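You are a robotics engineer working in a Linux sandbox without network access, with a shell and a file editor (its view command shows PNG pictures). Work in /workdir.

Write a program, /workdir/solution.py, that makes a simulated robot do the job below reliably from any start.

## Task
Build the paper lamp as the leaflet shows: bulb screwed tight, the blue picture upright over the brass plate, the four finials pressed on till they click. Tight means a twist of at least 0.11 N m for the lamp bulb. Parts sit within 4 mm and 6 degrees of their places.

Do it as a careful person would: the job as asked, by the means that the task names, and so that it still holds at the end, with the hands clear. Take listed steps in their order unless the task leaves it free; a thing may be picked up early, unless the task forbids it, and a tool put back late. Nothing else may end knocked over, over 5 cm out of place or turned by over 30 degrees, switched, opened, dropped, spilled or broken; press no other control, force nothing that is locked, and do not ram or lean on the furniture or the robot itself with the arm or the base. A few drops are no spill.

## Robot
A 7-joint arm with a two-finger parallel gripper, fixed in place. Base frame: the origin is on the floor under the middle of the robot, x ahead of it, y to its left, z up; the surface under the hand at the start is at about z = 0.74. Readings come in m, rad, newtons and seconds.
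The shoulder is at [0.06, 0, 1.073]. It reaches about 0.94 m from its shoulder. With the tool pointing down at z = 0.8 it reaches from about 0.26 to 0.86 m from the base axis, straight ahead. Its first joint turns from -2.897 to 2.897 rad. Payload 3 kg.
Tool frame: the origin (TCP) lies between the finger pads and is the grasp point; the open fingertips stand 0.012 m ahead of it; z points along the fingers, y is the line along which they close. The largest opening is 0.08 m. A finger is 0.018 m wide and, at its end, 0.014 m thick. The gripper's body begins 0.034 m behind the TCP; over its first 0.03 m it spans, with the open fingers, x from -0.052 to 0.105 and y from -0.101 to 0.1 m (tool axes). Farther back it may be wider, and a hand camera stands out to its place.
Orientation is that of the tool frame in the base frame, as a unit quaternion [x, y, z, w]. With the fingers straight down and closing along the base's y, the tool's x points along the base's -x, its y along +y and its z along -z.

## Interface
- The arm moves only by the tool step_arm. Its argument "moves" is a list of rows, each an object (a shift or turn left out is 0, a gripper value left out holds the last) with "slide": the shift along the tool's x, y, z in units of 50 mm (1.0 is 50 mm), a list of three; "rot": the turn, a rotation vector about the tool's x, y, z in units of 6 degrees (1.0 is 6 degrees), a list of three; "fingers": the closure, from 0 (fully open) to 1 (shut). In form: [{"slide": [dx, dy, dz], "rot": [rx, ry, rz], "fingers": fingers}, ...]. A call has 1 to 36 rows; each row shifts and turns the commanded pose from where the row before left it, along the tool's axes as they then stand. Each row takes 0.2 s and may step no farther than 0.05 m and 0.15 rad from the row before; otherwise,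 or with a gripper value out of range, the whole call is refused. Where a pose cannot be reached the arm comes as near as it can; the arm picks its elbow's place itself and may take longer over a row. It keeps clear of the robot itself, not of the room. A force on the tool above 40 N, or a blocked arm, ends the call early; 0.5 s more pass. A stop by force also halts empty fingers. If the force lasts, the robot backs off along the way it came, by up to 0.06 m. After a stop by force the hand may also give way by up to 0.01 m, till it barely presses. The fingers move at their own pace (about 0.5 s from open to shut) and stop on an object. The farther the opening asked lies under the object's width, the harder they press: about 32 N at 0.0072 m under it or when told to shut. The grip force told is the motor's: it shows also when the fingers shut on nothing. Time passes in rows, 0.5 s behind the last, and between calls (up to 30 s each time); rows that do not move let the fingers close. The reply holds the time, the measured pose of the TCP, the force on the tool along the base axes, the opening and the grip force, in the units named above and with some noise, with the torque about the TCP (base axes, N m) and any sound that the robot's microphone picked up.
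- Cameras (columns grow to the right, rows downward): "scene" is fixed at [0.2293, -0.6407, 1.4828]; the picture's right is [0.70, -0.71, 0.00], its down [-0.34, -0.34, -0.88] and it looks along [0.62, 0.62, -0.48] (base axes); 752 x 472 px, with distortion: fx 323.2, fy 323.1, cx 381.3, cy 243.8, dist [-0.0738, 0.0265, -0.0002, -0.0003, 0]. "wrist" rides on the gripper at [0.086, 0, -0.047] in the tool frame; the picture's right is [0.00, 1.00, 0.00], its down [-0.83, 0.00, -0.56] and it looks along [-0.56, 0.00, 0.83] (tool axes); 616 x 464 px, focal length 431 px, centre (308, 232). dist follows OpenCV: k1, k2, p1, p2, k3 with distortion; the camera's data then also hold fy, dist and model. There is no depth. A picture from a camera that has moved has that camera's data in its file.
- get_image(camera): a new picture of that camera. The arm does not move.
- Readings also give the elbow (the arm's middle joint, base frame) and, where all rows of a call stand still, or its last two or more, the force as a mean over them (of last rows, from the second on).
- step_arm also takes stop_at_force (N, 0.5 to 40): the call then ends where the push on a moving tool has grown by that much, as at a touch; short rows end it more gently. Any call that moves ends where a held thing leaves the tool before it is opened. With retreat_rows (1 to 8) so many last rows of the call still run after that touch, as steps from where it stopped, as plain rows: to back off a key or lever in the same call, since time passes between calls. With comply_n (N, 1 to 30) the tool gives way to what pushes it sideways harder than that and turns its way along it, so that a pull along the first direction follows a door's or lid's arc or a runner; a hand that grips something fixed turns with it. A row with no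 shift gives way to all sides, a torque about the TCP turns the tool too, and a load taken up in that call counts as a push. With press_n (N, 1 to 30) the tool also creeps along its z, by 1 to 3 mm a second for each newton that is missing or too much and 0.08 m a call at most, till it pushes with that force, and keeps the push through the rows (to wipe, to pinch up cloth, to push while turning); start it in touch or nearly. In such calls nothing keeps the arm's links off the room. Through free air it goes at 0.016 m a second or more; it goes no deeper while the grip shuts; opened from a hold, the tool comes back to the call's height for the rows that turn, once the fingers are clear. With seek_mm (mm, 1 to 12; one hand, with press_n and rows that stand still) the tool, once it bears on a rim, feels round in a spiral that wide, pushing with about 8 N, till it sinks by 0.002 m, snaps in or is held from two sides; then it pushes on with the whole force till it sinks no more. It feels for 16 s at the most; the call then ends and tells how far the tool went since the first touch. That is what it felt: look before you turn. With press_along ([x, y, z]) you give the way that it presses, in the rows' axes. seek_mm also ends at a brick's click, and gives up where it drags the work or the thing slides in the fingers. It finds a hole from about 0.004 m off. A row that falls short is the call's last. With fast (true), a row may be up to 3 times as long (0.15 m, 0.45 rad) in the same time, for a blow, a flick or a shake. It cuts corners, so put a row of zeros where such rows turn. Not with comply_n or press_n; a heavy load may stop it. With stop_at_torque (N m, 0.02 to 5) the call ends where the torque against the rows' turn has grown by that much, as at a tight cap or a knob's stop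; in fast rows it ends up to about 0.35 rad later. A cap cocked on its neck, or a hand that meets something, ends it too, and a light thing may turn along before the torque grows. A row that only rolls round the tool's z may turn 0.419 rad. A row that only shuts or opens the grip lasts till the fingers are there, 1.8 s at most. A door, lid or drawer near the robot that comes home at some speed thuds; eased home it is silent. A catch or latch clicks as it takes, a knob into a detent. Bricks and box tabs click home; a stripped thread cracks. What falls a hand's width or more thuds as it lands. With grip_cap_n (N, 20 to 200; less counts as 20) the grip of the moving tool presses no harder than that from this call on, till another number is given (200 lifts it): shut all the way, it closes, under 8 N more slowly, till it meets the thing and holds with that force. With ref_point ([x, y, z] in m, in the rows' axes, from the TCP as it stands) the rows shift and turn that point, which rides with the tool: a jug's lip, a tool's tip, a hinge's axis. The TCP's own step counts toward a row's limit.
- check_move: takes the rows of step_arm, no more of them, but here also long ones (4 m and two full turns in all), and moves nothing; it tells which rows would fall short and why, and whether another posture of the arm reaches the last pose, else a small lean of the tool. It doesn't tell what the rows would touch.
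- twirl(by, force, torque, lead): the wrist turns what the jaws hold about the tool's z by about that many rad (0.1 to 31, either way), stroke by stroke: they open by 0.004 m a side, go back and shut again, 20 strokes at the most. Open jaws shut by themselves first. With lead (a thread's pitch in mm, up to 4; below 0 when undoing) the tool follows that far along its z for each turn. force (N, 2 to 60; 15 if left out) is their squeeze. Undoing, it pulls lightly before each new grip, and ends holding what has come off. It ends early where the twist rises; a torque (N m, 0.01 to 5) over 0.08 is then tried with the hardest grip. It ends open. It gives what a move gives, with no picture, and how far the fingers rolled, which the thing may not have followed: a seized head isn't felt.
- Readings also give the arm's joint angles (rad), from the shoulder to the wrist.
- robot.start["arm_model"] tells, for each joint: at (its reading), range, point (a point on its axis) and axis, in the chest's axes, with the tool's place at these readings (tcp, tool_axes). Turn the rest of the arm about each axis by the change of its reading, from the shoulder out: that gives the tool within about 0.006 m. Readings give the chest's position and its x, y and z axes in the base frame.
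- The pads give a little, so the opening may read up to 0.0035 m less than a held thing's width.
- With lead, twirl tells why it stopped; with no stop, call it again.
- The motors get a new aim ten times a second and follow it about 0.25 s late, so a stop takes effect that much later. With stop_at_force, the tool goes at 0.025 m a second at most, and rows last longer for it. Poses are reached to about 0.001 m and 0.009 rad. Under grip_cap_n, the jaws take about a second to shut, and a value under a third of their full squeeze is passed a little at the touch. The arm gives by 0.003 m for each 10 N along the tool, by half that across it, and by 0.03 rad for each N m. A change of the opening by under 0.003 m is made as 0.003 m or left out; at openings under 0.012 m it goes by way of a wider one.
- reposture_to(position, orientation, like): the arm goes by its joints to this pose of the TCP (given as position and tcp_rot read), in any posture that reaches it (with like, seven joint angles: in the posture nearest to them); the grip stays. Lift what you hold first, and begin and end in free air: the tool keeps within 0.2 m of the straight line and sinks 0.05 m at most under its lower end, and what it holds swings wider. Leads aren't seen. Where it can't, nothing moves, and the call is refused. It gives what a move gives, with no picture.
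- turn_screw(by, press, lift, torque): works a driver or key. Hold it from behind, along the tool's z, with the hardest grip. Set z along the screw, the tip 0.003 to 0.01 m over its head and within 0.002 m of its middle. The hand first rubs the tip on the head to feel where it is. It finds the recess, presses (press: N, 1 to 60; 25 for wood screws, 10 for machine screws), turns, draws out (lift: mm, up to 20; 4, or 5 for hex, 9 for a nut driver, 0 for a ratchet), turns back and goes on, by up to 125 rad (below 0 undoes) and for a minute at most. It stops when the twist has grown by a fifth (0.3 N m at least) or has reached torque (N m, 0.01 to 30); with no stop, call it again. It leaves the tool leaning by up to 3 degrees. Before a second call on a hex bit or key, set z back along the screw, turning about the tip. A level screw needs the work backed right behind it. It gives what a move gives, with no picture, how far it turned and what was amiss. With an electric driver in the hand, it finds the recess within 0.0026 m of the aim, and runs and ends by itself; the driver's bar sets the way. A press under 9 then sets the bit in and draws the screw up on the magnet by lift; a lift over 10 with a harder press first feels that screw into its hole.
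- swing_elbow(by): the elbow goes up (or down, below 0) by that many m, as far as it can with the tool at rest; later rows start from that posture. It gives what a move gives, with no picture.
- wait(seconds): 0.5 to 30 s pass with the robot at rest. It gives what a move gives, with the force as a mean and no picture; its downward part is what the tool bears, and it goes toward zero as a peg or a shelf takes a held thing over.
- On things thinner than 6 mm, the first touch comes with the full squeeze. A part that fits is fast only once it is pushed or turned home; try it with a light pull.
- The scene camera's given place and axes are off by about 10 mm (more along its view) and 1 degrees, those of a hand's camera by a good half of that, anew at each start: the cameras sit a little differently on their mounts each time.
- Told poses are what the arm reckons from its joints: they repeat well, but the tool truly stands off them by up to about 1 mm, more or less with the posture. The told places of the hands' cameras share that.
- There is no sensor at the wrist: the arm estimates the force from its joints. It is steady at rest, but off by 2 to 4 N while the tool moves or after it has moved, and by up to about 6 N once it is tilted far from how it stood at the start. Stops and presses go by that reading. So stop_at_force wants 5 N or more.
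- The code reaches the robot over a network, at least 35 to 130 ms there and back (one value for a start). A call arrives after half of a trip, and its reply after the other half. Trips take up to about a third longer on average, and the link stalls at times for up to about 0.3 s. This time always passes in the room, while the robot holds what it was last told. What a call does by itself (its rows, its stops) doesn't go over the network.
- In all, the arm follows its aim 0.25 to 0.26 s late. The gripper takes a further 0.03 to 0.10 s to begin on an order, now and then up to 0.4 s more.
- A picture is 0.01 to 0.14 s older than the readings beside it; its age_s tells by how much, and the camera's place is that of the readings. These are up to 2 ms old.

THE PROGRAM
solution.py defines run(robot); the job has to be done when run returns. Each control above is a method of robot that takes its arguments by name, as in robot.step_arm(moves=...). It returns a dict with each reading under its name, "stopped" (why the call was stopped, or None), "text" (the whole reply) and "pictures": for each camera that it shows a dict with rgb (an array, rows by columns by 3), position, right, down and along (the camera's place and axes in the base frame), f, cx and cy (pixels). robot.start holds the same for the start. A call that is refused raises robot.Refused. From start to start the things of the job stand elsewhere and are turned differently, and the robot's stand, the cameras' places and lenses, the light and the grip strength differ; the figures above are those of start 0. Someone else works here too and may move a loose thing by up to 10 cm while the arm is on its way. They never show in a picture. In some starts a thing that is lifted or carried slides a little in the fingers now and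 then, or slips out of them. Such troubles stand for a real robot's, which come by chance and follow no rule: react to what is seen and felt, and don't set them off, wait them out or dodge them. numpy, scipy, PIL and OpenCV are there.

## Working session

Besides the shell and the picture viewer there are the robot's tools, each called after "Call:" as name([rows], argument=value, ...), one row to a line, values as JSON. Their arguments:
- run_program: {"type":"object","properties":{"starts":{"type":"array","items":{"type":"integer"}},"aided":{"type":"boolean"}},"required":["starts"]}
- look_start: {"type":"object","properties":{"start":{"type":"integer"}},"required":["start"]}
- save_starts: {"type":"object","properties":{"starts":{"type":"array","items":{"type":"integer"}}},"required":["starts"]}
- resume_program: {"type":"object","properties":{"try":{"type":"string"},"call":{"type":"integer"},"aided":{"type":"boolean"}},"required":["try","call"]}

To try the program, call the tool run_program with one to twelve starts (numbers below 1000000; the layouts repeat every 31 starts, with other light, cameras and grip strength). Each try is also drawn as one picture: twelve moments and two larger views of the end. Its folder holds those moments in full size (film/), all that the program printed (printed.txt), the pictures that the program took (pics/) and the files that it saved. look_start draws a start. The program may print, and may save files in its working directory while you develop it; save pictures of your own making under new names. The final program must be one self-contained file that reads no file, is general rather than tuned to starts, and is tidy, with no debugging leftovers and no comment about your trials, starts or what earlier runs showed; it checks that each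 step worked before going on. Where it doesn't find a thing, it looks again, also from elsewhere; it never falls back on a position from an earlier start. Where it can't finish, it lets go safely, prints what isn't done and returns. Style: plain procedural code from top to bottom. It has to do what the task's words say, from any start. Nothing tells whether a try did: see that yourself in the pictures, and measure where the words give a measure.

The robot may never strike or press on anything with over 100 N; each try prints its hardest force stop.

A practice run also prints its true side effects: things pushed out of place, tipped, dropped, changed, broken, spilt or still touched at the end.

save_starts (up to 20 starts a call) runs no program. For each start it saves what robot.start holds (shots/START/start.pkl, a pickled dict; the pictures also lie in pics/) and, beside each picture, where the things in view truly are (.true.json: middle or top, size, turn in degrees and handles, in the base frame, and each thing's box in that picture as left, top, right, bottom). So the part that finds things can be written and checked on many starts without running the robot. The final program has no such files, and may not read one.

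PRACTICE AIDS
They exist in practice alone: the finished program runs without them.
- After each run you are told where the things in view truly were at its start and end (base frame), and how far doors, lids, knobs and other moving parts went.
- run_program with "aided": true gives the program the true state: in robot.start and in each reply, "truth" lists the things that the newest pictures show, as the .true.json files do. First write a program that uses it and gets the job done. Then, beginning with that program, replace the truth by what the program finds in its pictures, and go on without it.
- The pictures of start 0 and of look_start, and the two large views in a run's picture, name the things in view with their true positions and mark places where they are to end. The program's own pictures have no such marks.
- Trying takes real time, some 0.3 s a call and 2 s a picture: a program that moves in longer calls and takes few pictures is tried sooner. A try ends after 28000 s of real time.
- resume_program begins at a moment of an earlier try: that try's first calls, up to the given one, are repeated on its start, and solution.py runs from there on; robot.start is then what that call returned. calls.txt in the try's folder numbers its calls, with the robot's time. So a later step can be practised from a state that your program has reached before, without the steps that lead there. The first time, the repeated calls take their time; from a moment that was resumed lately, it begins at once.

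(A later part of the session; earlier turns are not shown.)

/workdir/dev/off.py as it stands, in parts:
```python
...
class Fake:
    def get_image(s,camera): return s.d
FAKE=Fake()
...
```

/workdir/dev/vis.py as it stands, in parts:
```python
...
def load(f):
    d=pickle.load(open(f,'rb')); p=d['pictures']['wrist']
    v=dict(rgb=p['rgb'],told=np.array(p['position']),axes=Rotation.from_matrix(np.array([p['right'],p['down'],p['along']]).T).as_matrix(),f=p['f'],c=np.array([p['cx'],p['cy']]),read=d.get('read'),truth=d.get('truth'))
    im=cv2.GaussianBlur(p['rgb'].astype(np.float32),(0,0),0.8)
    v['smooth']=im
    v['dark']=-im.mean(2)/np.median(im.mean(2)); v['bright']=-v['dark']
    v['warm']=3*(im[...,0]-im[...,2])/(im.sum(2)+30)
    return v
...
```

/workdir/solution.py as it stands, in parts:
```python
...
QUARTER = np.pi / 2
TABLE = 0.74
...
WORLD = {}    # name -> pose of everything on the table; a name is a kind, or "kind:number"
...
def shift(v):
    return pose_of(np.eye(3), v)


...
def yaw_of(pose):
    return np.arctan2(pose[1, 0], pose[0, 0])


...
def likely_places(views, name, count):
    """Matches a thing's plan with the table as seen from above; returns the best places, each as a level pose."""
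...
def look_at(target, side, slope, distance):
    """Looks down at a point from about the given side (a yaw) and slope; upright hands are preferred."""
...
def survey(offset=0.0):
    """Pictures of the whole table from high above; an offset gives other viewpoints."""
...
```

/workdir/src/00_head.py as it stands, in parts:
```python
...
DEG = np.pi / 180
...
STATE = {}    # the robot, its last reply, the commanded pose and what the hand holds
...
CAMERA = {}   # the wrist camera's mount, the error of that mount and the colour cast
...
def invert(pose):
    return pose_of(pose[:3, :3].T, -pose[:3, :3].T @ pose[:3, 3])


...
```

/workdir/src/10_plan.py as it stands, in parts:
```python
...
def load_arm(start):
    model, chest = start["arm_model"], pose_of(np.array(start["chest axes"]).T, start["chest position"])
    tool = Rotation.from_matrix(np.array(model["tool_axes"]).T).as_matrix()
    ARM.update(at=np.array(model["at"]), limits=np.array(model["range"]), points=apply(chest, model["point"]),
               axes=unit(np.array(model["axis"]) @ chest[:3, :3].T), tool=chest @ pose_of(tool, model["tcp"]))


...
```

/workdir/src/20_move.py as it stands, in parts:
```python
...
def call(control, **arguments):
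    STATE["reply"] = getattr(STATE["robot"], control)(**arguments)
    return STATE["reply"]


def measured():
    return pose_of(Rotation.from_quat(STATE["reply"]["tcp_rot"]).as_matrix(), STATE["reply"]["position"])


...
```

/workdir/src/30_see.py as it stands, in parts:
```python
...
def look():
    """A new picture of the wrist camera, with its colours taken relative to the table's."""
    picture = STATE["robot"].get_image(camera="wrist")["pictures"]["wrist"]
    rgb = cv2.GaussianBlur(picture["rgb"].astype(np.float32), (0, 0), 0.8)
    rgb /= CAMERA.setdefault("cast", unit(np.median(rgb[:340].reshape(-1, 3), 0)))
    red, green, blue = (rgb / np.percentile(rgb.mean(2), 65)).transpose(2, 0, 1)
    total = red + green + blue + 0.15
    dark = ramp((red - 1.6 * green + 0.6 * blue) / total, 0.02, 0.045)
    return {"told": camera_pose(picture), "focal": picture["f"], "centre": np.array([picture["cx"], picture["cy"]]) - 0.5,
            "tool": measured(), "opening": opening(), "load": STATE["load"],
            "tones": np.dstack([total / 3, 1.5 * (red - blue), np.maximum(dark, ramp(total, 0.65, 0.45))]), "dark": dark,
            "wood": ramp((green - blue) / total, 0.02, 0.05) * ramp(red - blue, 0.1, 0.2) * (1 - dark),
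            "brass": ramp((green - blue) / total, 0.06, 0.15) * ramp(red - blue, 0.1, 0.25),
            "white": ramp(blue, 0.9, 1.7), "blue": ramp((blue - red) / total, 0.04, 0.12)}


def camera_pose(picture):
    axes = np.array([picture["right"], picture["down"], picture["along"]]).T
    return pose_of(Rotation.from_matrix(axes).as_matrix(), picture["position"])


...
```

```bash
cd /workdir && cat dev/off.py dev/t2.py dev/aid.py dev/ex6.py dev/ex7.py dev/ex8.py dev/mk.py dev/tab.py; python3 dev/tab.py | head -70
```

```text
# offline harness: exec the sources, replay pickled pictures
import glob,pickle,time,sys
for f in sorted(glob.glob('/workdir/src/*.py')): exec(compile(open(f).read(),f,'exec'))
np.set_printoptions(precision=4, suppress=True, linewidth=200)
class Fake:
    def get_image(s,camera): return s.d
FAKE=Fake()
def lv(f,load=None):
    FAKE.d=pickle.load(open(f,'rb')); STATE.update(robot=FAKE,reply=FAKE.d['read'],load=load); v=look(); v['rgb']=FAKE.d['pictures']['wrist']['rgb']; return v
def draw(v,things,sc=2,crop=None):
    im=cv2.resize(np.ascontiguousarray(v['rgb'][:,:,::-1]),None,fx=sc,fy=sc,interpolation=cv2.INTER_CUBIC)
    for n,p in things:
        P,N,C,L=outline(v,with_parts(n,p))
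        if not len(P): continue
        px=project(v,P); o,s=find_edges(v,px,N,C,2.5)
        for q,a,b in zip(px,o,s): cv2.circle(im,tuple(int(a) for a in np.round(((q+0.5)*sc-0.5)*4)),4,(0,255,0) if b*ramp(abs(a),2,1)>0.5 else (0,0,255),-1,cv2.LINE_AA,2)
    if crop is not None:
        c=(project(v,crop[0])*sc).astype(int); h=crop[1]; im=cv2.copyMakeBorder(im,h,h,h,h,0); c=np.clip(c,0,np.array(im.shape[1::-1])-2*h); im=im[c[1]:c[1]+2*h,c[0]:c[0]+2*h]
    return im
def tile(ims,cols,out='/tmp/m1.png'):
    ims=list(ims)
    while len(ims)%cols: ims.append(ims[0]*0)
    cv2.imwrite(out,np.vstack([np.hstack(ims[i:i+cols]) for i in range(0,len(ims),cols)]))
exec(open('/workdir/dev/off.py').read())
import json
np.set_printoptions(precision=2)
def tr(d):
    s=int(d.split('start')[1])%31; T={}
    for c in('scene','wrist'):
        for t in json.load(open(f'shots/{s}/pics/000_{c}.true.json'))['things']: T[tuple(t['centre'])]=t
    return list(T.values())
ims=[]
for d in sorted(glob.glob('runs/00[78]_*')+glob.glob('runs/014_*')):
    CAMERA.clear(); WORLD.clear(); CAMERA['error']=np.eye(4); T=tr(d)
    lv(d+'/s1.pkl'); V=[lv(f) for f in sorted(glob.glob(d+'/s?.pkl'))]; B=[lv(f) for f in sorted(glob.glob(d+'/b?.pkl'))]
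    if len(B)<4: B.append(V[1])
    P=[lv(f) for f in sorted(glob.glob(d+'/p?.pkl'))]
    m=[invert(v['tool'])@v['told'] for v in V+B]
    q=list(B); look_at=lambda *a:[q.pop()] if q else []
    print(d,'mount spread mm',np.ptp([a[:3,3] for a in m],axis=0)*1000)
    try: calibrate(V)
    except Trouble as t: print(t); continue
    pickle.dump(CAMERA['error'],open(d+'/err.pk','wb')); E=CAMERA['error']
    t=[t for t in T if 'base' in t['name']][0]
    R=[fit([view], "base", WORLD['base'], (0.001,) * 3 + (0,) * 3, 0.001) for view in B]
    print('  base err',(WORLD['base'][:3,3]-t['centre'])[:2]*1000,'eye',E[:3,3]*1000,Rotation.from_matrix(E[:3,:3]).as_rotvec()/DEG,np.array([r[1] for r in R]),np.array([apart(r[0],WORLD['base'])*1000 for r in R]))
    o=''
    for n in ('leaflet','frame','post rack','panel rack','block'):
        t0=time.time(); R=[fit_resting(V,n,p) for p in likely_places(V,n,3)]; o+='  %s %s %.1fs'%(n,np.array([r[1] for r in R]),time.time()-t0); WORLD.update(with_parts(n,max(R,key=lambda r:r[1])[0]))
    print(o); ims.append(draw(V[1],[(n,WORLD[n]) for n in ('leaflet','frame','post rack','panel rack','block')],1))
tile(ims[:12],4)
# ---- dev helpers (appended after src)
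import pickle, json, os, time
np.set_printoptions(precision=4, suppress=True, linewidth=200)
STD=('clock','position','tcp_rot','contact_force','ft_torque','grip_width','grasp_force','joint angles','elbow','chest position','chest axes','mean force',"joints allow a turn about the tool's z of")
def rep(tag):
    r=STATE['reply']; extra=[l for l in r['text'].split('\n') if l.split(':')[0] not in STD]
    print(tag,r['clock'],r['position'],'F',r.get('mean force',r['contact_force']),'T',r['ft_torque'],'g',r['grip_width'],r['grasp_force'],extra or '')
def snap(name,cam='wrist'):
    r=STATE['robot'].get_image(camera=cam); r['read']=STATE['reply']; pickle.dump(r,open(name+'.pkl','wb')); return r
def truth(name):
    out={}
    for cam in ('scene','wrist'):
        T=STATE['robot'].get_image(camera=cam)['truth']; T=T['things'] if isinstance(T,dict) else T
        for t in T:
            if name in t['name']: out[tuple(t['centre'])]=[v for k,v in t.items() if k not in('box','size','name','foot_top_z')]
    print('  truth',name,list(out.values()))
def lying(c,yaw,el=0):
    return upright(*c,yaw)@turn(Y*(np.pi/2-el))
def init0(robot):
    STATE.update(robot=robot,reply=robot.start,load=None); STATE['aim']=measured(); load_arm(robot.start)
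    WORLD.update({'table':upright(0,0,TABLE,0),'base':upright(0.6052,-0.0133,0.773,90.35*DEG),'post rack':upright(0.7,0.29,0.764,0),'panel rack':upright(0.64,-0.27,0.768,0),
      'block':upright(0.48,-0.15,0.764,0),'frame':upright(0.5492,0.401,0.74,-4.2*DEG)})
    for i,(y,a) in enumerate([(0.365,0),(0.315,-90),(0.265,90),(0.215,180)]): WORLD['post:%d'%i]=upright(0.7,y,0.764,a*DEG)
    for i,x in enumerate((0.715,0.665,0.615,0.565)): WORLD['panel:%d'%i]=upright(x,-0.27,0.746,-90*DEG)
    for i,(x,y,a) in enumerate([(0.454,0.196,-39),(0.567,0.148,143),(0.68,0.107,-169),(0.488,-0.082,-15)]): WORLD['finial:%d'%i]=lying((x,y,0.749),a*DEG)@shift(-Z*0.0155)
    WORLD['bulb']=lying((0.487,-0.247,0.7555),157.5*DEG,15*DEG)@shift(-Z*0.033)
    WORLD['leaflet']=upright(0.81,0.022,0.74,-104*DEG)@turn(-X*27*DEG)
def pick(name,grips,pen,width,back=0.06):
    paths=[[WORLD[name]@g@shift(-Z*d) for d in (0,back/2,back)] for g in grips]
    i,q=best_path(paths,np.array(pen),width,[name]); fingers(width); travel(paths[i][-1],q[-1]); slide(paths[i][0],0.015); rep('at '+name+' %d'%i); fingers(0); rep('shut')
    STATE['load']=(name,invert(measured())@WORLD.pop(name)); return i
def bulb(robot):
    opts=[(b,f) for b in range(30,70,5) for f in (0,1)]
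    grips=[shift(Z*0.047)@turn(Y*(np.pi-b*DEG))@turn(Z*np.pi*f) for b,f in opts]
    i=pick('bulb',grips,[b/60 for b,f in opts],0.056)
    nudge(Z*0.08)
    base=WORLD['base']; held=STATE['load'][1]
    paths=[[base@upright(0,0,0.021+h,a*DEG)@invert(held) for h in (-0.014,0.004,0.05)] for a in range(0,360,20)]
    i,q=best_path(paths,0,0.04)
    travel(paths[i][-1],q[-1]); slide(paths[i][1])
    nudge(-Z*0.025,0.002,stop_at_force=5)
    fingers(0.056); STATE['load']=None; p=measured(); slide(p@shift(-Z*0.06))
    top=tool_pose([*base[:2,3],p[2,3]],0); travel(shift(Z*0.07)@top); slide(top)
    for tq in (0.14,0.2,0.3):
        call('twirl',by=25,force=15,torque=tq,lead=3); rep('twirl'); STATE['aim']=measured(); truth('bulb')
    fingers(0.06); nudge(Z*0.08)
    WORLD['bulb']=base@shift(Z*0.001)
def run(robot):
    init0(robot); bulb(robot); base=WORLD['base']
    for k in range(4):
        name='post:%d'%k; yaw=yaw_of(WORLD[name])
        c=round(wrap(yaw-yaw_of(base))/(np.pi/2)); seat=base@turn(Z*c*np.pi/2)@shift((-0.06,-0.06,0))
        grips=[shift(Z*0.155)@tool_pose((0,0,0),-yaw+a*np.pi/2) for a in (0,)]
        pick(name,grips,[0],0.036,0.04); nudge(Z*0.035,0.01); rep('lift'); snap('p%da'%k); held=STATE['load'][1]
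        over=seat@shift(Z*0.05)@invert(held); travel(over); slide(seat@shift(Z*0.019)@invert(held),0.01); rep('over'); snap('p%db'%k)
        nudge(-Z*0.022,0.002,stop_at_force=6); rep('down')
        call('step_arm',moves=[{}]*5,press_n=12); rep('press'); STATE['aim']=measured()
        fingers(0.036); STATE['load']=None; WORLD[name]=seat; nudge(Z*0.05); truth('post')
    travel(tool_pose((0.5,0,1.1),0)); snap('q0')
    for k in range(4):
        name='panel:%d'%k; seat=base@turn(Z*(k+1)*np.pi/2)@shift((0,-0.06,0))
        grips=[shift(Z*0.152)@tool_pose((0,0,0),a*np.pi) for a in (0,1)]
        pen=[0 if np.isfinite(rate_paths([[seat@shift(Z*0.17)@g]],0.01)[1][0]) else 9 for g in grips]
        pick(name,grips,pen,0.03,0.04); nudge(Z*0.04,0.01); rep('lift'); snap('w%da'%k); held=STATE['load'][1]
        over=seat@shift(Z*0.195)@invert(held); travel(over); slide(seat@shift(Z*0.164)@invert(held),0.01); rep('over'); snap('w%db'%k)
        ok=nudge(-Z*0.02,0.002,stop_at_force=6); rep('down'); snap('w%dc'%k)
        if not ok: call('step_arm',moves=[{}]*5,press_n=10,seek_mm=3); rep('seek'); STATE['aim']=measured()
        nudge(Z*((seat@invert(held))[2,3]-0.003-STATE['aim'][2,3]),0.005,stop_at_force=8); rep('home')
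        fingers(0.03); STATE['load']=None; WORLD[name]=seat; nudge(Z*0.05); truth('panel')
    travel(tool_pose((0.5,0,1.1),0)); snap('q1')
    grips=[shift(Z*0.052)@tool_pose((0,0,0),a*np.pi) for a in (0,1)]
    pick('frame',grips,[0,0],0.04); nudge(Z*0.04,0.01); rep('lift'); snap('fa'); held=STATE['load'][1]
    paths=[[base@upright(0,0,0.16+h,a*np.pi)@invert(held) for h in (0.026,0.06)] for a in (0,1)]
    i,q=best_path(paths,0,0.014); travel(paths[i][1],q[1]); slide(paths[i][0],0.01); snap('fb')
    nudge(-Z*0.03,0.002,stop_at_force=8); rep('down'); fingers(0.04); STATE['load']=None; WORLD['frame']=base@shift(Z*0.16); nudge(Z*0.05); truth('frame')
    travel(tool_pose((0.5,0,1.1),0)); snap('q2')
def run(robot):
    if 'arm_model' not in robot.start:
        s=pickle.load(open('/workdir/shots/0/start.pkl','rb')); print(list(robot.start.keys())); robot.start['arm_model']=s['arm_model']
    init0(robot); base=WORLD['base']
    for k in range(4):
        WORLD['post:%d'%k]=base@turn(Z*k*np.pi/2)@shift((-0.06,-0.06,0))
        WORLD['panel:%d'%k]=base@turn(Z*k*np.pi/2)@shift((0,-0.06,0))
    WORLD['frame']=base@shift(Z*0.16); WORLD['bulb']=base
    free=[0,1,2,3]
    for k in (0,3,1,2):
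        name='finial:%d'%k
        opts=[(a,f) for a in range(35,95,10) for f in (0,1)]
        grips=[shift((-(0.012*np.sin(a*DEG)+0.009*np.cos(a*DEG)-0.007),0,0.013))@turn(Y*(np.pi-a*DEG))@turn(Z*np.pi*f) for a,f in opts]
        pp=[[WORLD[name]@g@shift(-Z*d) for d in (0,0.03,0.06)] for g in grips]
        c1=rate_paths(pp,0.034,[name])[1]; print(name,[(o,round(float(c),2)) for o,c in zip(opts,c1) if c<99])
        cand=[(i,c,a) for i in range(len(opts)) if np.isfinite(c1[i]) for c in free for a in range(0,360,30)]
        paths=[[WORLD['post:%d'%c]@upright(0,0,0.172+h,a*DEG)@grips[i] for h in (0.002,0.02,0.05)] for i,c,a in cand]
        c2=rate_paths(paths,0.03,['post:%d'%c for c in range(4)])[1]
        for c in free: print('  peg',c,sorted([(round(float(c2[j]),2),opts[i],a) for j,(i,cc,a) in enumerate(cand) if cc==c])[:4])
        j=int(np.argmin(c2+np.array([c1[i]+opts[i][1] for i,c,a in cand]))); i,c,a=cand[j]; free.remove(c); print('choose',opts[i],c,a)
        pick(name,[grips[i]],[0],0.034); nudge(Z*0.06); snap('k%da'%k); truth('finial')
        held=STATE['load'][1]; seat=WORLD['post:%d'%c]@upright(0,0,0.172,a*DEG)
        travel(seat@shift(Z*0.05)@invert(held)); slide(seat@shift(Z*0.015)@invert(held),0.01); rep('over'); snap('k%db'%k); truth('finial')
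        nudge(-Z*0.018,0.002,stop_at_force=6); rep('down'); snap('k%dc'%k); truth('finial')
        if k in (0,1):
            call('step_arm',moves=[{}]*10,press_n=20,press_along=(-Z@STATE['aim'][:3,:3]).tolist()); rep('press'); STATE['aim']=measured(); truth('finial')
        fingers(0.034); STATE['load']=None; slide(STATE['aim']@shift(-Z*0.05)); WORLD[name]=seat; snap('k%dd'%k); truth('finial')
        fingers(0)
        paths=[[tool_pose(apply(seat,Z*(0.0335+0.012+h)),b*DEG) for h in (0.002,0.015,0.04)] for b in range(-90,91,30)]
        i,q=best_path(paths,0,0,[name]); travel(paths[i][2],q[2]); slide(paths[i][1])
        nudge(-Z*0.025,0.002,stop_at_force=6); rep('touch')
        call('step_arm',moves=[{}]*10,press_n=28); rep('press'); STATE['aim']=measured(); nudge(Z*0.05); truth('finial')
    travel(tool_pose((0.5,0,1.1),0)); snap('q3')
_look=look; N=[0,'v']
def look():
    r=STATE['robot'].get_image(camera='wrist'); r['read']=STATE['reply']; pickle.dump(r,open('%s%d.pkl'%(N[1],N[0]),'wb')); N[0]+=1
    class F:
        def get_image(s,camera): return r
    rb=STATE['robot']; STATE['robot']=F(); v=_look(); STATE['robot']=rb; return v
def tag(t): N[:]=[0,t]
def run(robot):
    STATE.update(robot=robot,reply=robot.start,load=None); STATE['aim']=measured(); load_arm(robot.start)
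    CAMERA.update(mount=invert(measured())@camera_pose(robot.start['pictures']['wrist']),error=np.eye(4))
    WORLD.update(table=shift(Z*TABLE),unseen=shift((0.83,0,TABLE)))
    tag('s'); V=survey(); print(len(V))
    b=likely_places(V,'base',1)[0]; c=b[:3,3]+Z*0.033
    tag('b')
    for k in range(4): print(len(look_at(c,yaw_of(b)+k*QUARTER,56*DEG,0.38)),end='')
    az=np.arctan2(c[1],c[0]); print(len(look_at(c,az,88*DEG,0.36)))
    T=[t for c in('scene','wrist') for t in (lambda T:T['things'] if isinstance(T,dict) else T)(robot.get_image(camera=c)['truth'])]
    p=np.mean([t['centre'] for t in T if t['name']=='lamp post'],0)
    tag('p')
    for a in (135,225): print(len(look_at(p+Z*0.01,a*DEG,45*DEG,0.3)),end='')
    print(robot.start['clock'],STATE['reply']['clock'])
import sys,pickle,numpy as np,cv2
# usage: mk.py out cols scale rot files...
out,cols,sc,rot=sys.argv[1],int(sys.argv[2]),float(sys.argv[3]),int(sys.argv[4])
ims=[]
for f in sys.argv[5:]:
    if f.endswith('.pkl'):
        d=pickle.load(open(f,'rb')); im=list(d['pictures'].values())[-1]['rgb'][:,:,::-1]
    else: im=cv2.imread(f)
    if rot: im=im[::-1,::-1]
    im=cv2.resize(np.ascontiguousarray(im),None,fx=sc,fy=sc,interpolation=cv2.INTER_CUBIC if sc>1 else cv2.INTER_AREA)
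    cv2.putText(im,f.split('/')[-1][:-4],(4,16),0,0.55,(0,255,0),1)
    ims.append(im)
h=max(i.shape[0] for i in ims); w=max(i.shape[1] for i in ims)
ims=[cv2.copyMakeBorder(i,0,h-i.shape[0],0,w-i.shape[1],cv2.BORDER_CONSTANT) for i in ims]
while len(ims)%cols: ims.append(np.zeros_like(ims[0]))
cv2.imwrite(out,np.vstack([np.hstack(ims[i:i+cols]) for i in range(0,len(ims),cols)]))
import json,pickle,numpy as np
for s in range(31):
    d=pickle.load(open(f'shots/{s}/start.pkl','rb'))
    th={}
    L=[]
    for c in ('scene','wrist'):
        for t in json.load(open(f'shots/{s}/pics/000_{c}.true.json'))['things']:
            k=(t['name'],tuple(t['centre']))
            if k not in th: th[k]=t
    sc=d['pictures']['scene']; w=d['pictures']['wrist']
    print('==',s,'tcp',d['position'],'scene',sc['position'],round(sc['f']),'wf',w['f'],w.get('dist'), 'chest',d['chest position'],'sh',d['arm_model']['point'][0])
    by={}
    for t in th.values(): by.setdefault(t['name'],[]).append(t)
    for n,l in by.items():
        print('   ',n,' '.join(f"({t['centre'][0]:.3f},{t['centre'][1]:.3f},{t['centre'][2]:.3f};{t['yaw']:.0f},{t['tilt']})" for t in l))
== 0 tcp [0.4342, 0.2168, 1.0124] scene [ 0.2293 -0.6407  1.4828] 323 wf 431.4 None chest [-0.0, 0.0002, 1.0729] sh [0.06, 0.0, 0.0]
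    paper lamp base (0.605,-0.013,0.767;91,0)
    lamp post (0.700,0.365,0.847;0,0) (0.700,0.315,0.847;-90,0) (0.700,0.265,0.847;90,0) (0.700,0.215,0.847;180,0)
    white lattice panel (0.713,-0.270,0.825;-90,2) (0.663,-0.270,0.825;-90,2) (0.617,-0.270,0.825;-90,2)
    blue picture panel (0.563,-0.270,0.825;-90,2)
    lamp top frame (0.549,0.401,0.769;-4,0)
    lamp bulb (0.487,-0.247,0.755;-71,75)
    brass finial (0.454,0.196,0.749;-39,91) (0.567,0.148,0.749;143,91) (0.680,0.107,0.749;-169,91) (0.488,-0.082,0.749;-15,91)
== 1 tcp [0.3358, 0.4479, 1.0831] scene [0.3971 0.6407 1.3185] 316 wf 431.4 None chest [0.0003, -0.0001, 1.0732] sh [0.06, 0.0, 0.0]
    paper lamp base (0.729,-0.036,0.767;-73,0)
    lamp post (0.800,0.415,0.847;0,0) (0.800,0.365,0.847;-90,0) (0.800,0.315,0.847;90,0) (0.800,0.265,0.847;180,0)
    white lattice panel (0.813,-0.220,0.825;-90,2) (0.763,-0.220,0.825;-90,2) (0.717,-0.220,0.825;-90,2)
    blue picture panel (0.663,-0.220,0.825;-90,2)
    lamp top frame (0.678,0.466,0.769;-74,0)
    lamp bulb (0.574,0.203,0.755;163,75)
    brass finial (0.717,0.186,0.749;-13,91) (0.586,0.278,0.749;26,91) (0.558,0.010,0.749;-64,91) (0.619,0.115,0.749;31,91)
== 2 tcp [0.41, 0.155, 1.0762] scene [0.4013 0.6423 1.4771] 342 wf 431.4 None chest [0.0001, -0.0001, 1.073] sh [0.06, 0.0, 0.0]
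    paper lamp base (0.614,0.057,0.767;178,0)
    lamp post (0.750,0.365,0.847;0,0) (0.750,0.315,0.847;-90,0) (0.750,0.265,0.847;90,0) (0.750,0.215,0.847;180,0)
    white lattice panel (0.763,-0.270,0.825;-90,2) (0.713,-0.270,0.825;-90,2) (0.667,-0.270,0.825;-90,2)
    blue picture panel (0.613,-0.270,0.825;-90,2)
    lamp top frame (0.589,0.359,0.769;117,0)
    lamp bulb (0.736,-0.055,0.755;132,75)
    brass finial (0.829,0.019,0.749;-104,91) (0.481,-0.205,0.749;-84,91) (0.802,-0.196,0.749;126,91) (0.643,-0.114,0.749;92,91)
== 3 tcp [0.447, 0.0714, 1.0189] scene [0.4007 0.6425 1.4768] 384 wf 431.4 None chest [-0.0001, -0.0001, 1.0731] sh [0.06, 0.0, 0.0]
    paper lamp base (0.770,0.043,0.767;-98,0)
    lamp post (0.750,0.515,0.847;0,0) (0.750,0.465,0.847;-90,0) (0.750,0.415,0.847;90,0) (0.750,0.365,0.847;180,0)
    white lattice panel (0.763,-0.120,0.825;-90,2) (0.713,-0.120,0.825;-90,2) (0.667,-0.120,0.825;-90,2)
    blue picture panel (0.613,-0.120,0.825;-90,2)
    lamp top frame (0.607,0.472,0.769;61,0)
    lamp bulb (0.546,0.084,0.755;146,75)
    brass finial (0.764,0.180,0.749;-160,91) (0.727,0.244,0.749;-5,91) (0.496,-0.064,0.749;4,91) (0.467,-0.125,0.749;86,91)
== 4 tcp [0.3939, 0.3982, 1.0193] scene [ 0.4082 -0.4911  1.3209] 398 wf 431.4 None chest [-0.0001, 0.0, 1.0731] sh [0.06, 0.0, 0.0]
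    paper lamp base (0.693,0.157,0.767;-81,0)
    lamp post (0.750,0.515,0.847;0,0) (0.750,0.465,0.847;-90,0) (0.750,0.415,0.847;90,0) (0.750,0.365,0.847;180,0)
    white lattice panel (0.763,-0.120,0.825;-90,2) (0.713,-0.120,0.825;-90,2) (0.667,-0.120,0.825;-90,2)
    blue picture panel (0.613,-0.120,0.825;-90,2)
    lamp top frame (0.604,0.400,0.769;-97,0)
    lamp bulb (0.491,0.069,0.755;-37,75)
    brass finial (0.818,0.192,0.749;28,91) (0.520,0.209,0.749;-46,91) (0.550,0.081,0.749;116,91) (0.463,0.390,0.749;-140,91)
== 5 tcp [0.4712, 0.1166, 1.0524] scene [0.4102 0.6471 1.4792] 289 wf 431.4 None chest [0.0, -0.0, 1.073] sh [0.06, 0.0, 0.0]
    paper lamp base (0.637,0.099,0.767;138,0)
    lamp post (0.750,0.415,0.847;0,0) (0.750,0.365,0.847;-90,0) (0.750,0.315,0.847;90,0) (0.750,0.265,0.847;180,0)
    white lattice panel (0.763,-0.220,0.825;-90,2) (0.713,-0.220,0.825;-90,2) (0.667,-0.220,0.825;-90,2)
    blue picture panel (0.613,-0.220,0.825;-90,2)
    lamp top frame (0.568,0.409,0.769;-104,0)
    lamp bulb (0.796,0.003,0.755;179,75)
    brass finial (0.613,-0.117,0.749;-53,91) (0.688,-0.101,0.749;-9,91) (0.491,0.009,0.749;-96,91) (0.753,-0.103,0.749;-94,91)
== 6 tcp [0.3971, 0.1044, 1.0831] scene [ 0.0494 -0.6365  1.4832] 276 wf 431.4 None chest [-0.0, -0.0001, 1.073] sh [0.06, 0.0, 0.0]
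    paper lamp base (0.723,-0.031,0.767;-81,0)
    lamp post (0.750,0.415,0.847;0,0) (0.750,0.365,0.847;-90,0) (0.750,0.315,0.847;90,0) (0.750,0.265,0.847;180,0)
    white lattice panel (0.763,-0.220,0.825;-90,2) (0.713,-0.220,0.825;-90,2) (0.667,-0.220,0.825;-90,2)
    blue picture panel (0.613,-0.220,0.825;-90,2)
    lamp top frame (0.612,0.470,0.769;-6,0)
    lamp bulb (0.704,-0.316,0.755;-178,75)
    brass finial (0.764,0.108,0.749;-118,91) (0.605,0.176,0.749;-173,91) (0.664,0.173,0.749;-127,91) (0.560,0.352,0.749;-78,91)
== 7 tcp [0.2012, 0.3425, 1.0392] scene [0.4015 0.6395 1.3192] 360 wf 431.4 None chest [-0.0002, 0.0, 1.0729] sh [0.06, 0.0, 0.0]
    paper lamp base (0.647,0.042,0.767;-88,0)
    lamp post (0.700,0.515,0.847;0,0) (0.700,0.465,0.847;-90,0) (0.700,0.415,0.847;90,0) (0.700,0.365,0.847;180,0)
    white lattice panel (0.713,-0.120,0.825;-90,2) (0.663,-0.120,0.825;-90,2) (0.617,-0.120,0.825;-90,2)
    blue picture panel (0.563,-0.120,0.825;-90,2)
    lamp top frame (0.517,0.419,0.769;11,0)
    lamp bulb (0.456,0.129,0.755;-156,75)
    brass finial (0.609,0.222,0.749;20,91) (0.650,0.287,0.749;173,91) (0.708,0.182,0.749;-38,91) (0.765,0.179,0.749;79,91)
== 8 tcp [0.3662, 0.3178, 1.0726] scene [0.4083 0.5    1.4774] 291 wf 431.4 None chest [0.0001, -0.0001, 1.073] sh [0.06, 0.0, 0.0]
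    paper lamp base (0.542,0.212,0.767;77,0)
    lamp post (0.650,0.515,0.847;0,0) (0.650,0.465,0.847;-90,0) (0.650,0.415,0.847;90,0) (0.650,0.365,0.847;180,0)
    white lattice panel (0.663,-0.120,0.825;-90,2) (0.613,-0.120,0.825;-90,2) (0.567,-0.120,0.825;-90,2)
    blue picture panel (0.513,-0.120,0.825;-90,2)
    lamp top frame (0.516,0.529,0.769;124,0)Traceback (most recent call last):
  File "/workdir/dev/tab.py", line 15, in <module>
    print('   ',n,' '.join(f"({t['centre'][0]:.3f},{t['centre'][1]:.3f},{t['centre'][2]:.3f};{t['yaw']:.0f},{t['tilt']})" for t in l))
    ~~~~~^^^^^^^^^^^^^^^^^^^^^^^^^^^^^^^^^^^^^^^^^^^^^^^^^^^^^^^^^^^^^^^^^^^^^^^^^^^^^^^^^^^^^^^^^^^^^^^^^^^^^^^^^^^^^^^^^^^^^^^^^^^^^
BrokenPipeError: [Errno 32] Broken pipe
```

View /workdir/start0/pics/000_scene.png

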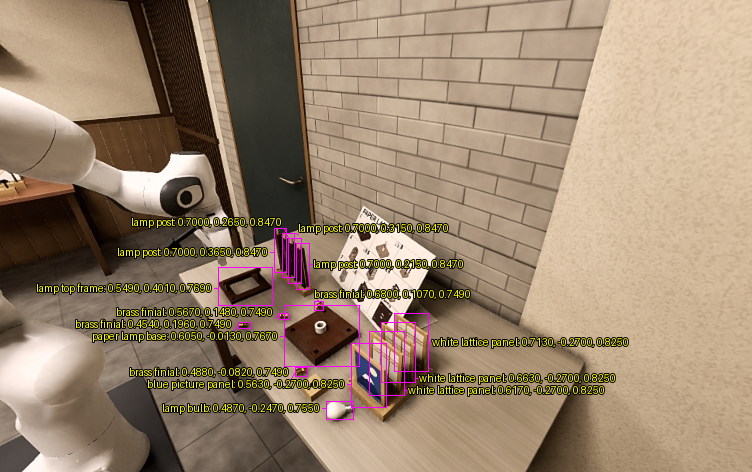

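```bash
cd /workdir && python3 - <<'E'
import re
s=open('src/30_see.py').read()
s=s.replace('''    picture = STATE["robot"].get_image(camera="wrist")["pictures"]["wrist"]
''','''    call("wait", seconds=0.7)
    picture = STATE["robot"].get_image(camera="wrist")["pictures"]["wrist"]
''')
s=s.replace('''"tool": measured(), "opening"''','''"tool": camera_pose(picture) @ invert(CAMERA["mount"]), "opening"''')
open('src/30_see.py','w').write(s)
s=open('dev/off.py').read()
s=s.replace("    def get_image(s,camera): return s.d\n","    def get_image(s,camera): return s.d\n    def wait(s,seconds): return s.d['read']\n")
s=s.replace("FAKE=Fake()","FAKE=Fake()\n_s=pickle.load(open('/workdir/shots/0/start.pkl','rb')); STATE['reply']=_s; MOUNT=invert(measured())@camera_pose(_s['pictures']['wrist']); load_arm(_s)")
s=s.replace("STATE.update(robot=FAKE","CAMERA.setdefault('mount',MOUNT); STATE.update(robot=FAKE")
open('dev/off.py','w').write(s)
E
python3 - <<'E'
import pickle,numpy as np
exec(open('/workdir/dev/off.py').read())
for s in range(0,31,4):
    d=pickle.load(open(f'/workdir/shots/{s}/start.pkl','rb')); STATE['reply']=d
    m=invert(measured())@camera_pose(d['pictures']['wrist']); print(s,m[:3,3],Rotation.from_matrix(m[:3,:3]).as_rotvec()/DEG, d['pictures']['wrist']['f'],d['pictures']['wrist']['cx'], list(d['pictures']['wrist'].keys()) if s==0 else '')
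E
```

```text
0 [ 0.0865 -0.0008 -0.0472] [-26.8795 -26.8996  87.0904] 431.4 308.0 ['position', 'right', 'down', 'along', 'f', 'cx', 'cy', 'age_s', 'rgb']
4 [ 0.0865 -0.0007 -0.047 ] [-26.6949 -26.669   87.0456] 431.4 308.0 
8 [ 0.0859  0.0011 -0.0473] [-26.7454 -26.7323  87.0875] 431.4 308.0 
12 [ 0.0864  0.0004 -0.0473] [-26.8595 -26.8946  87.013 ] 431.4 308.0 
16 [ 0.0851  0.0004 -0.0472] [-26.8302 -26.8028  87.1648] 431.4 308.0 
20 [ 0.0854 -0.0007 -0.0472] [-26.7771 -26.7842  87.1155] 431.4 308.0 
24 [ 0.0863  0.0007 -0.0472] [-26.8676 -26.8581  87.0268] 431.4 308.0 
28 [ 0.0863  0.0001 -0.0475] [-26.7691 -26.8508  87.0626] 431.4 308.0 
```

View /tmp/m1.png

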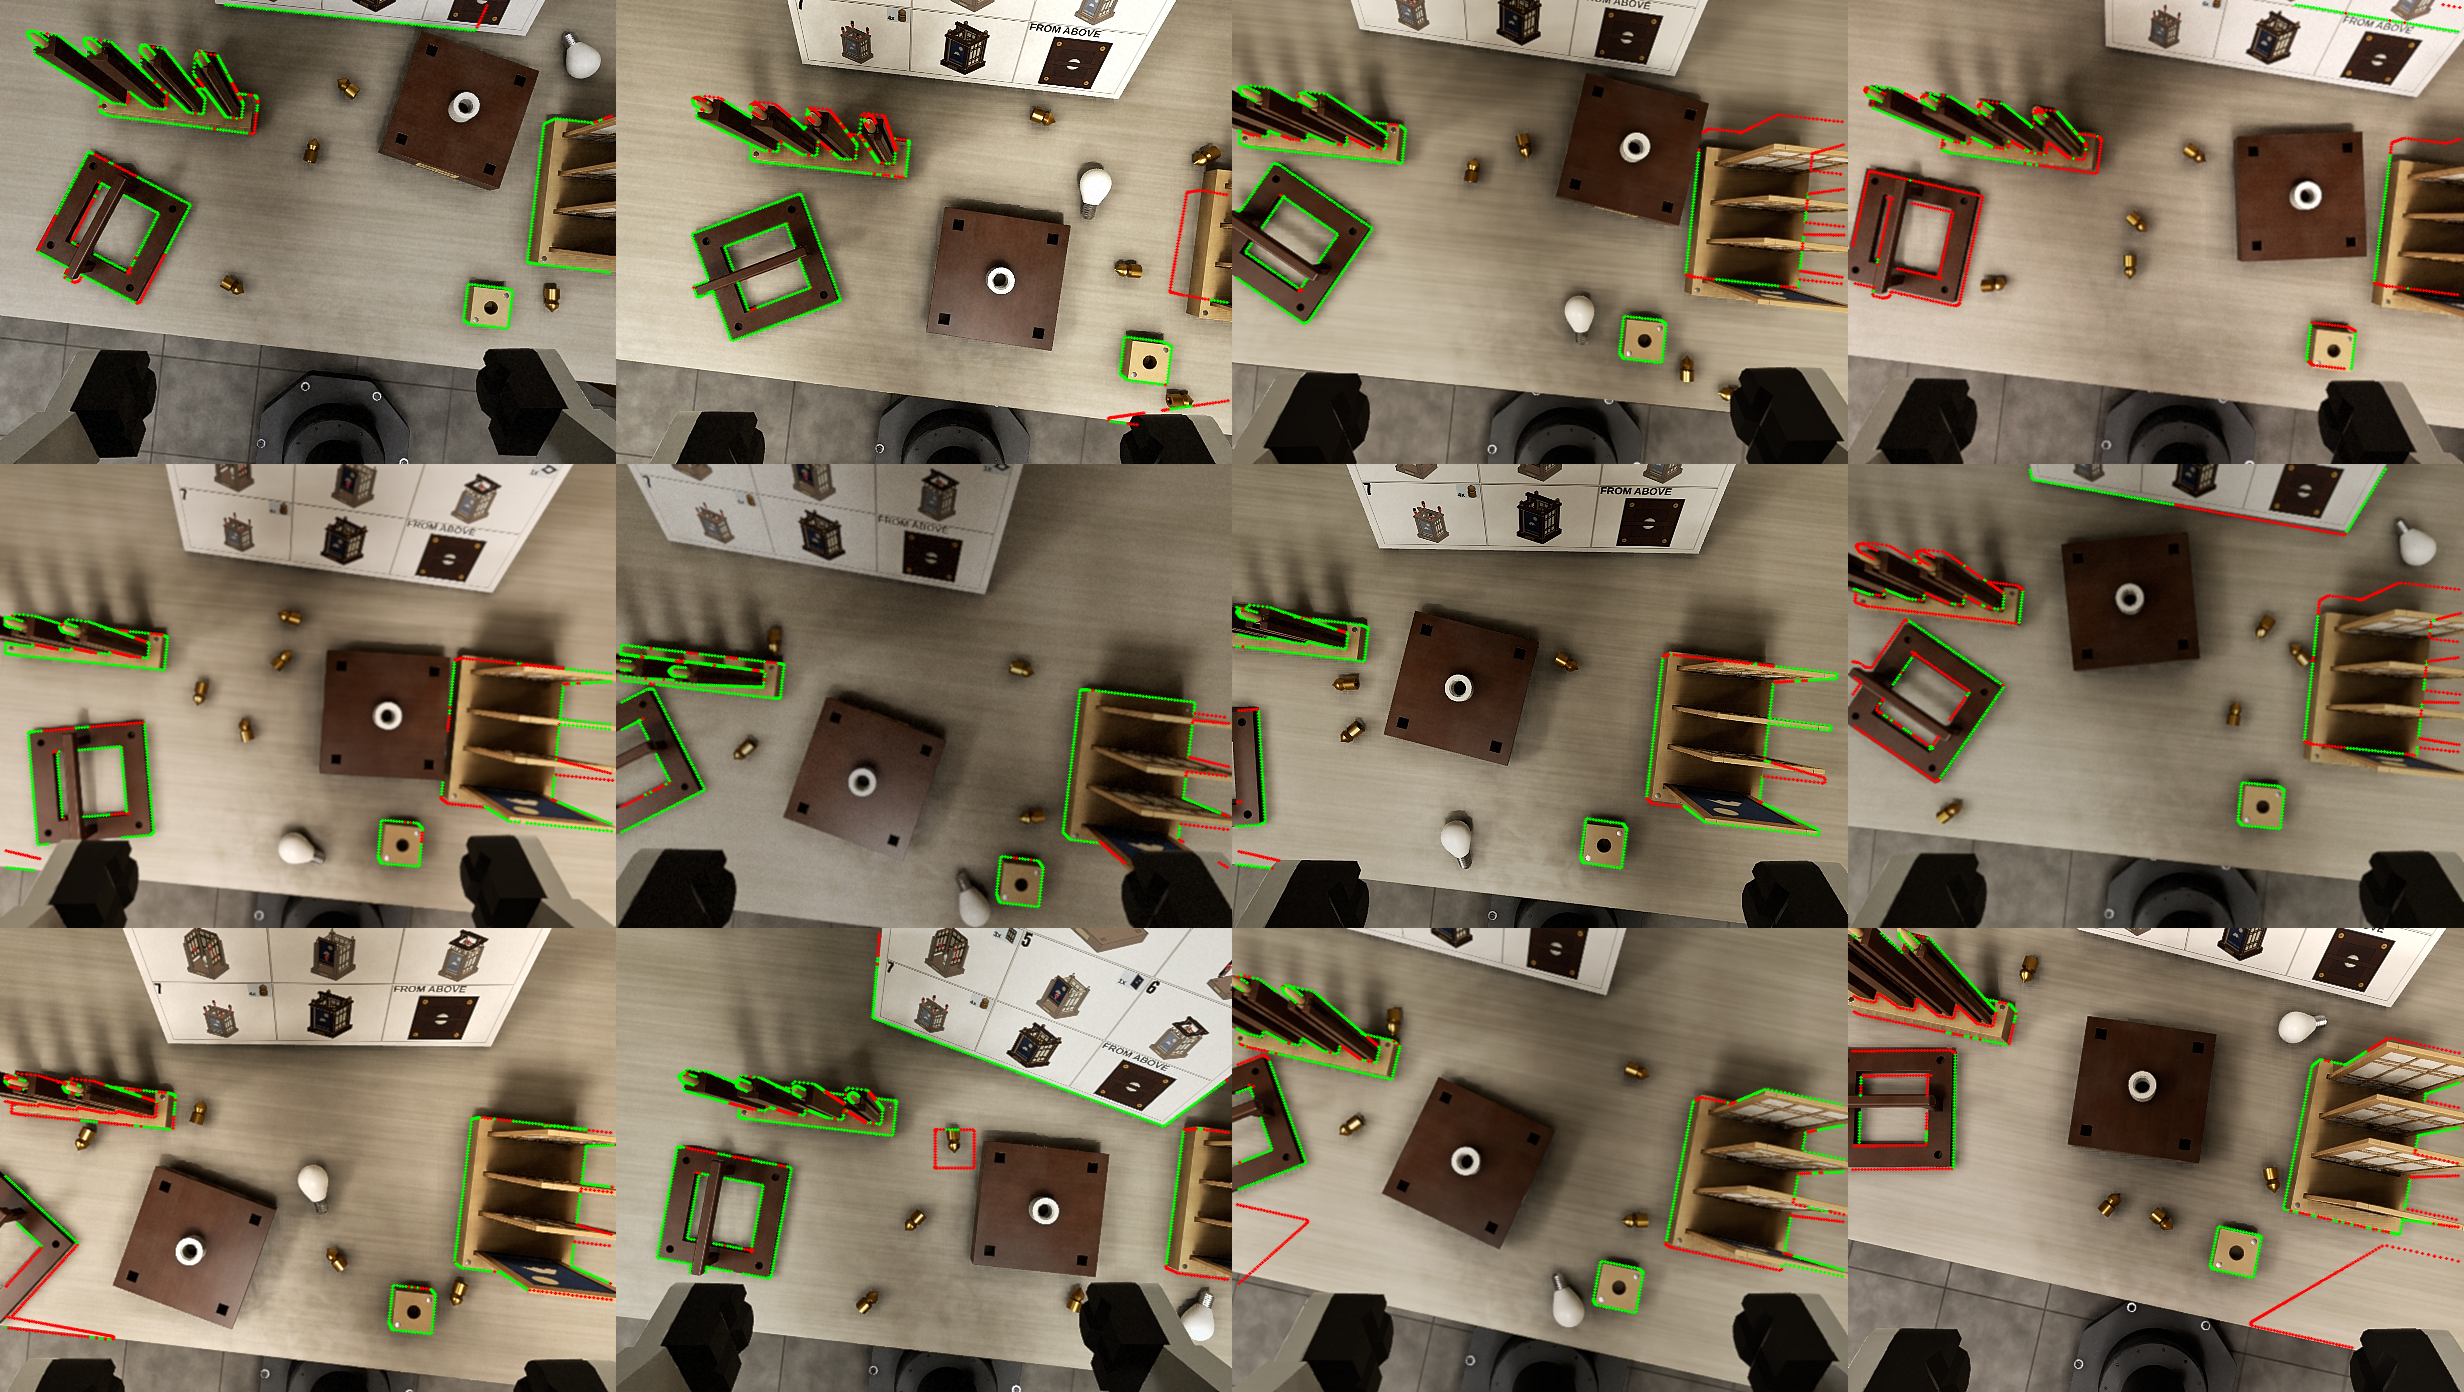

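```bash
cd /workdir && cat > dev/ex8.py <<'E'
_look=look; N=[0,'v']
def look():
    rb=STATE['robot']
    class F:
        def wait(s,seconds): return rb.wait(seconds=seconds)
        def get_image(s,camera):
            r=rb.get_image(camera=camera); r['read']=STATE['reply']; pickle.dump(r,open('%s%d.pkl'%(N[1],N[0]),'wb')); N[0]+=1; return r
    STATE['robot']=F(); v=_look(); STATE['robot']=rb; return v
def tag(t): N[:]=[0,t]
def run(robot):
    STATE.update(robot=robot,reply=robot.start,load=None); STATE['aim']=measured(); load_arm(robot.start)
    CAMERA.update(mount=invert(measured())@camera_pose(robot.start['pictures']['wrist']),error=np.eye(4))
    WORLD.update(table=shift(Z*TABLE),unseen=shift((0.83,0,TABLE)))
    tag('s'); V=survey(); print(len(V))
    b=likely_places(V,'base',1)[0]; c=b[:3,3]+Z*0.033
    tag('b')
    for k in range(4): print(len(look_at(c,yaw_of(b)+k*QUARTER,56*DEG,0.38)),end='')
    az=np.arctan2(c[1],c[0]); print(len(look_at(c,az,88*DEG,0.38)))
    T=[t for c in('scene','wrist') for t in (lambda T:T['things'] if isinstance(T,dict) else T)(robot.get_image(camera=c)['truth'])]
    pickle.dump(T,open('truth.pk','wb'))
    p=np.mean([t['centre'] for t in T if t['name']=='lamp post'],0)
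    tag('p')
    for a in (135,225): print(len(look_at(p+Z*0.01,a*DEG,45*DEG,0.3)),end='')
    p=np.mean([t['centre'] for t in T if 'panel' in t['name']],0)
    tag('w')
    for a,s in ((180,45),(110,60)): print(len(look_at(p+Z*0.03,a*DEG,s*DEG,0.34)),end='')
    print(robot.start['clock'],STATE['reply']['clock'])
E
cat src/*.py dev/aid.py dev/ex8.py > solution.py
```

```text
(no output)
```

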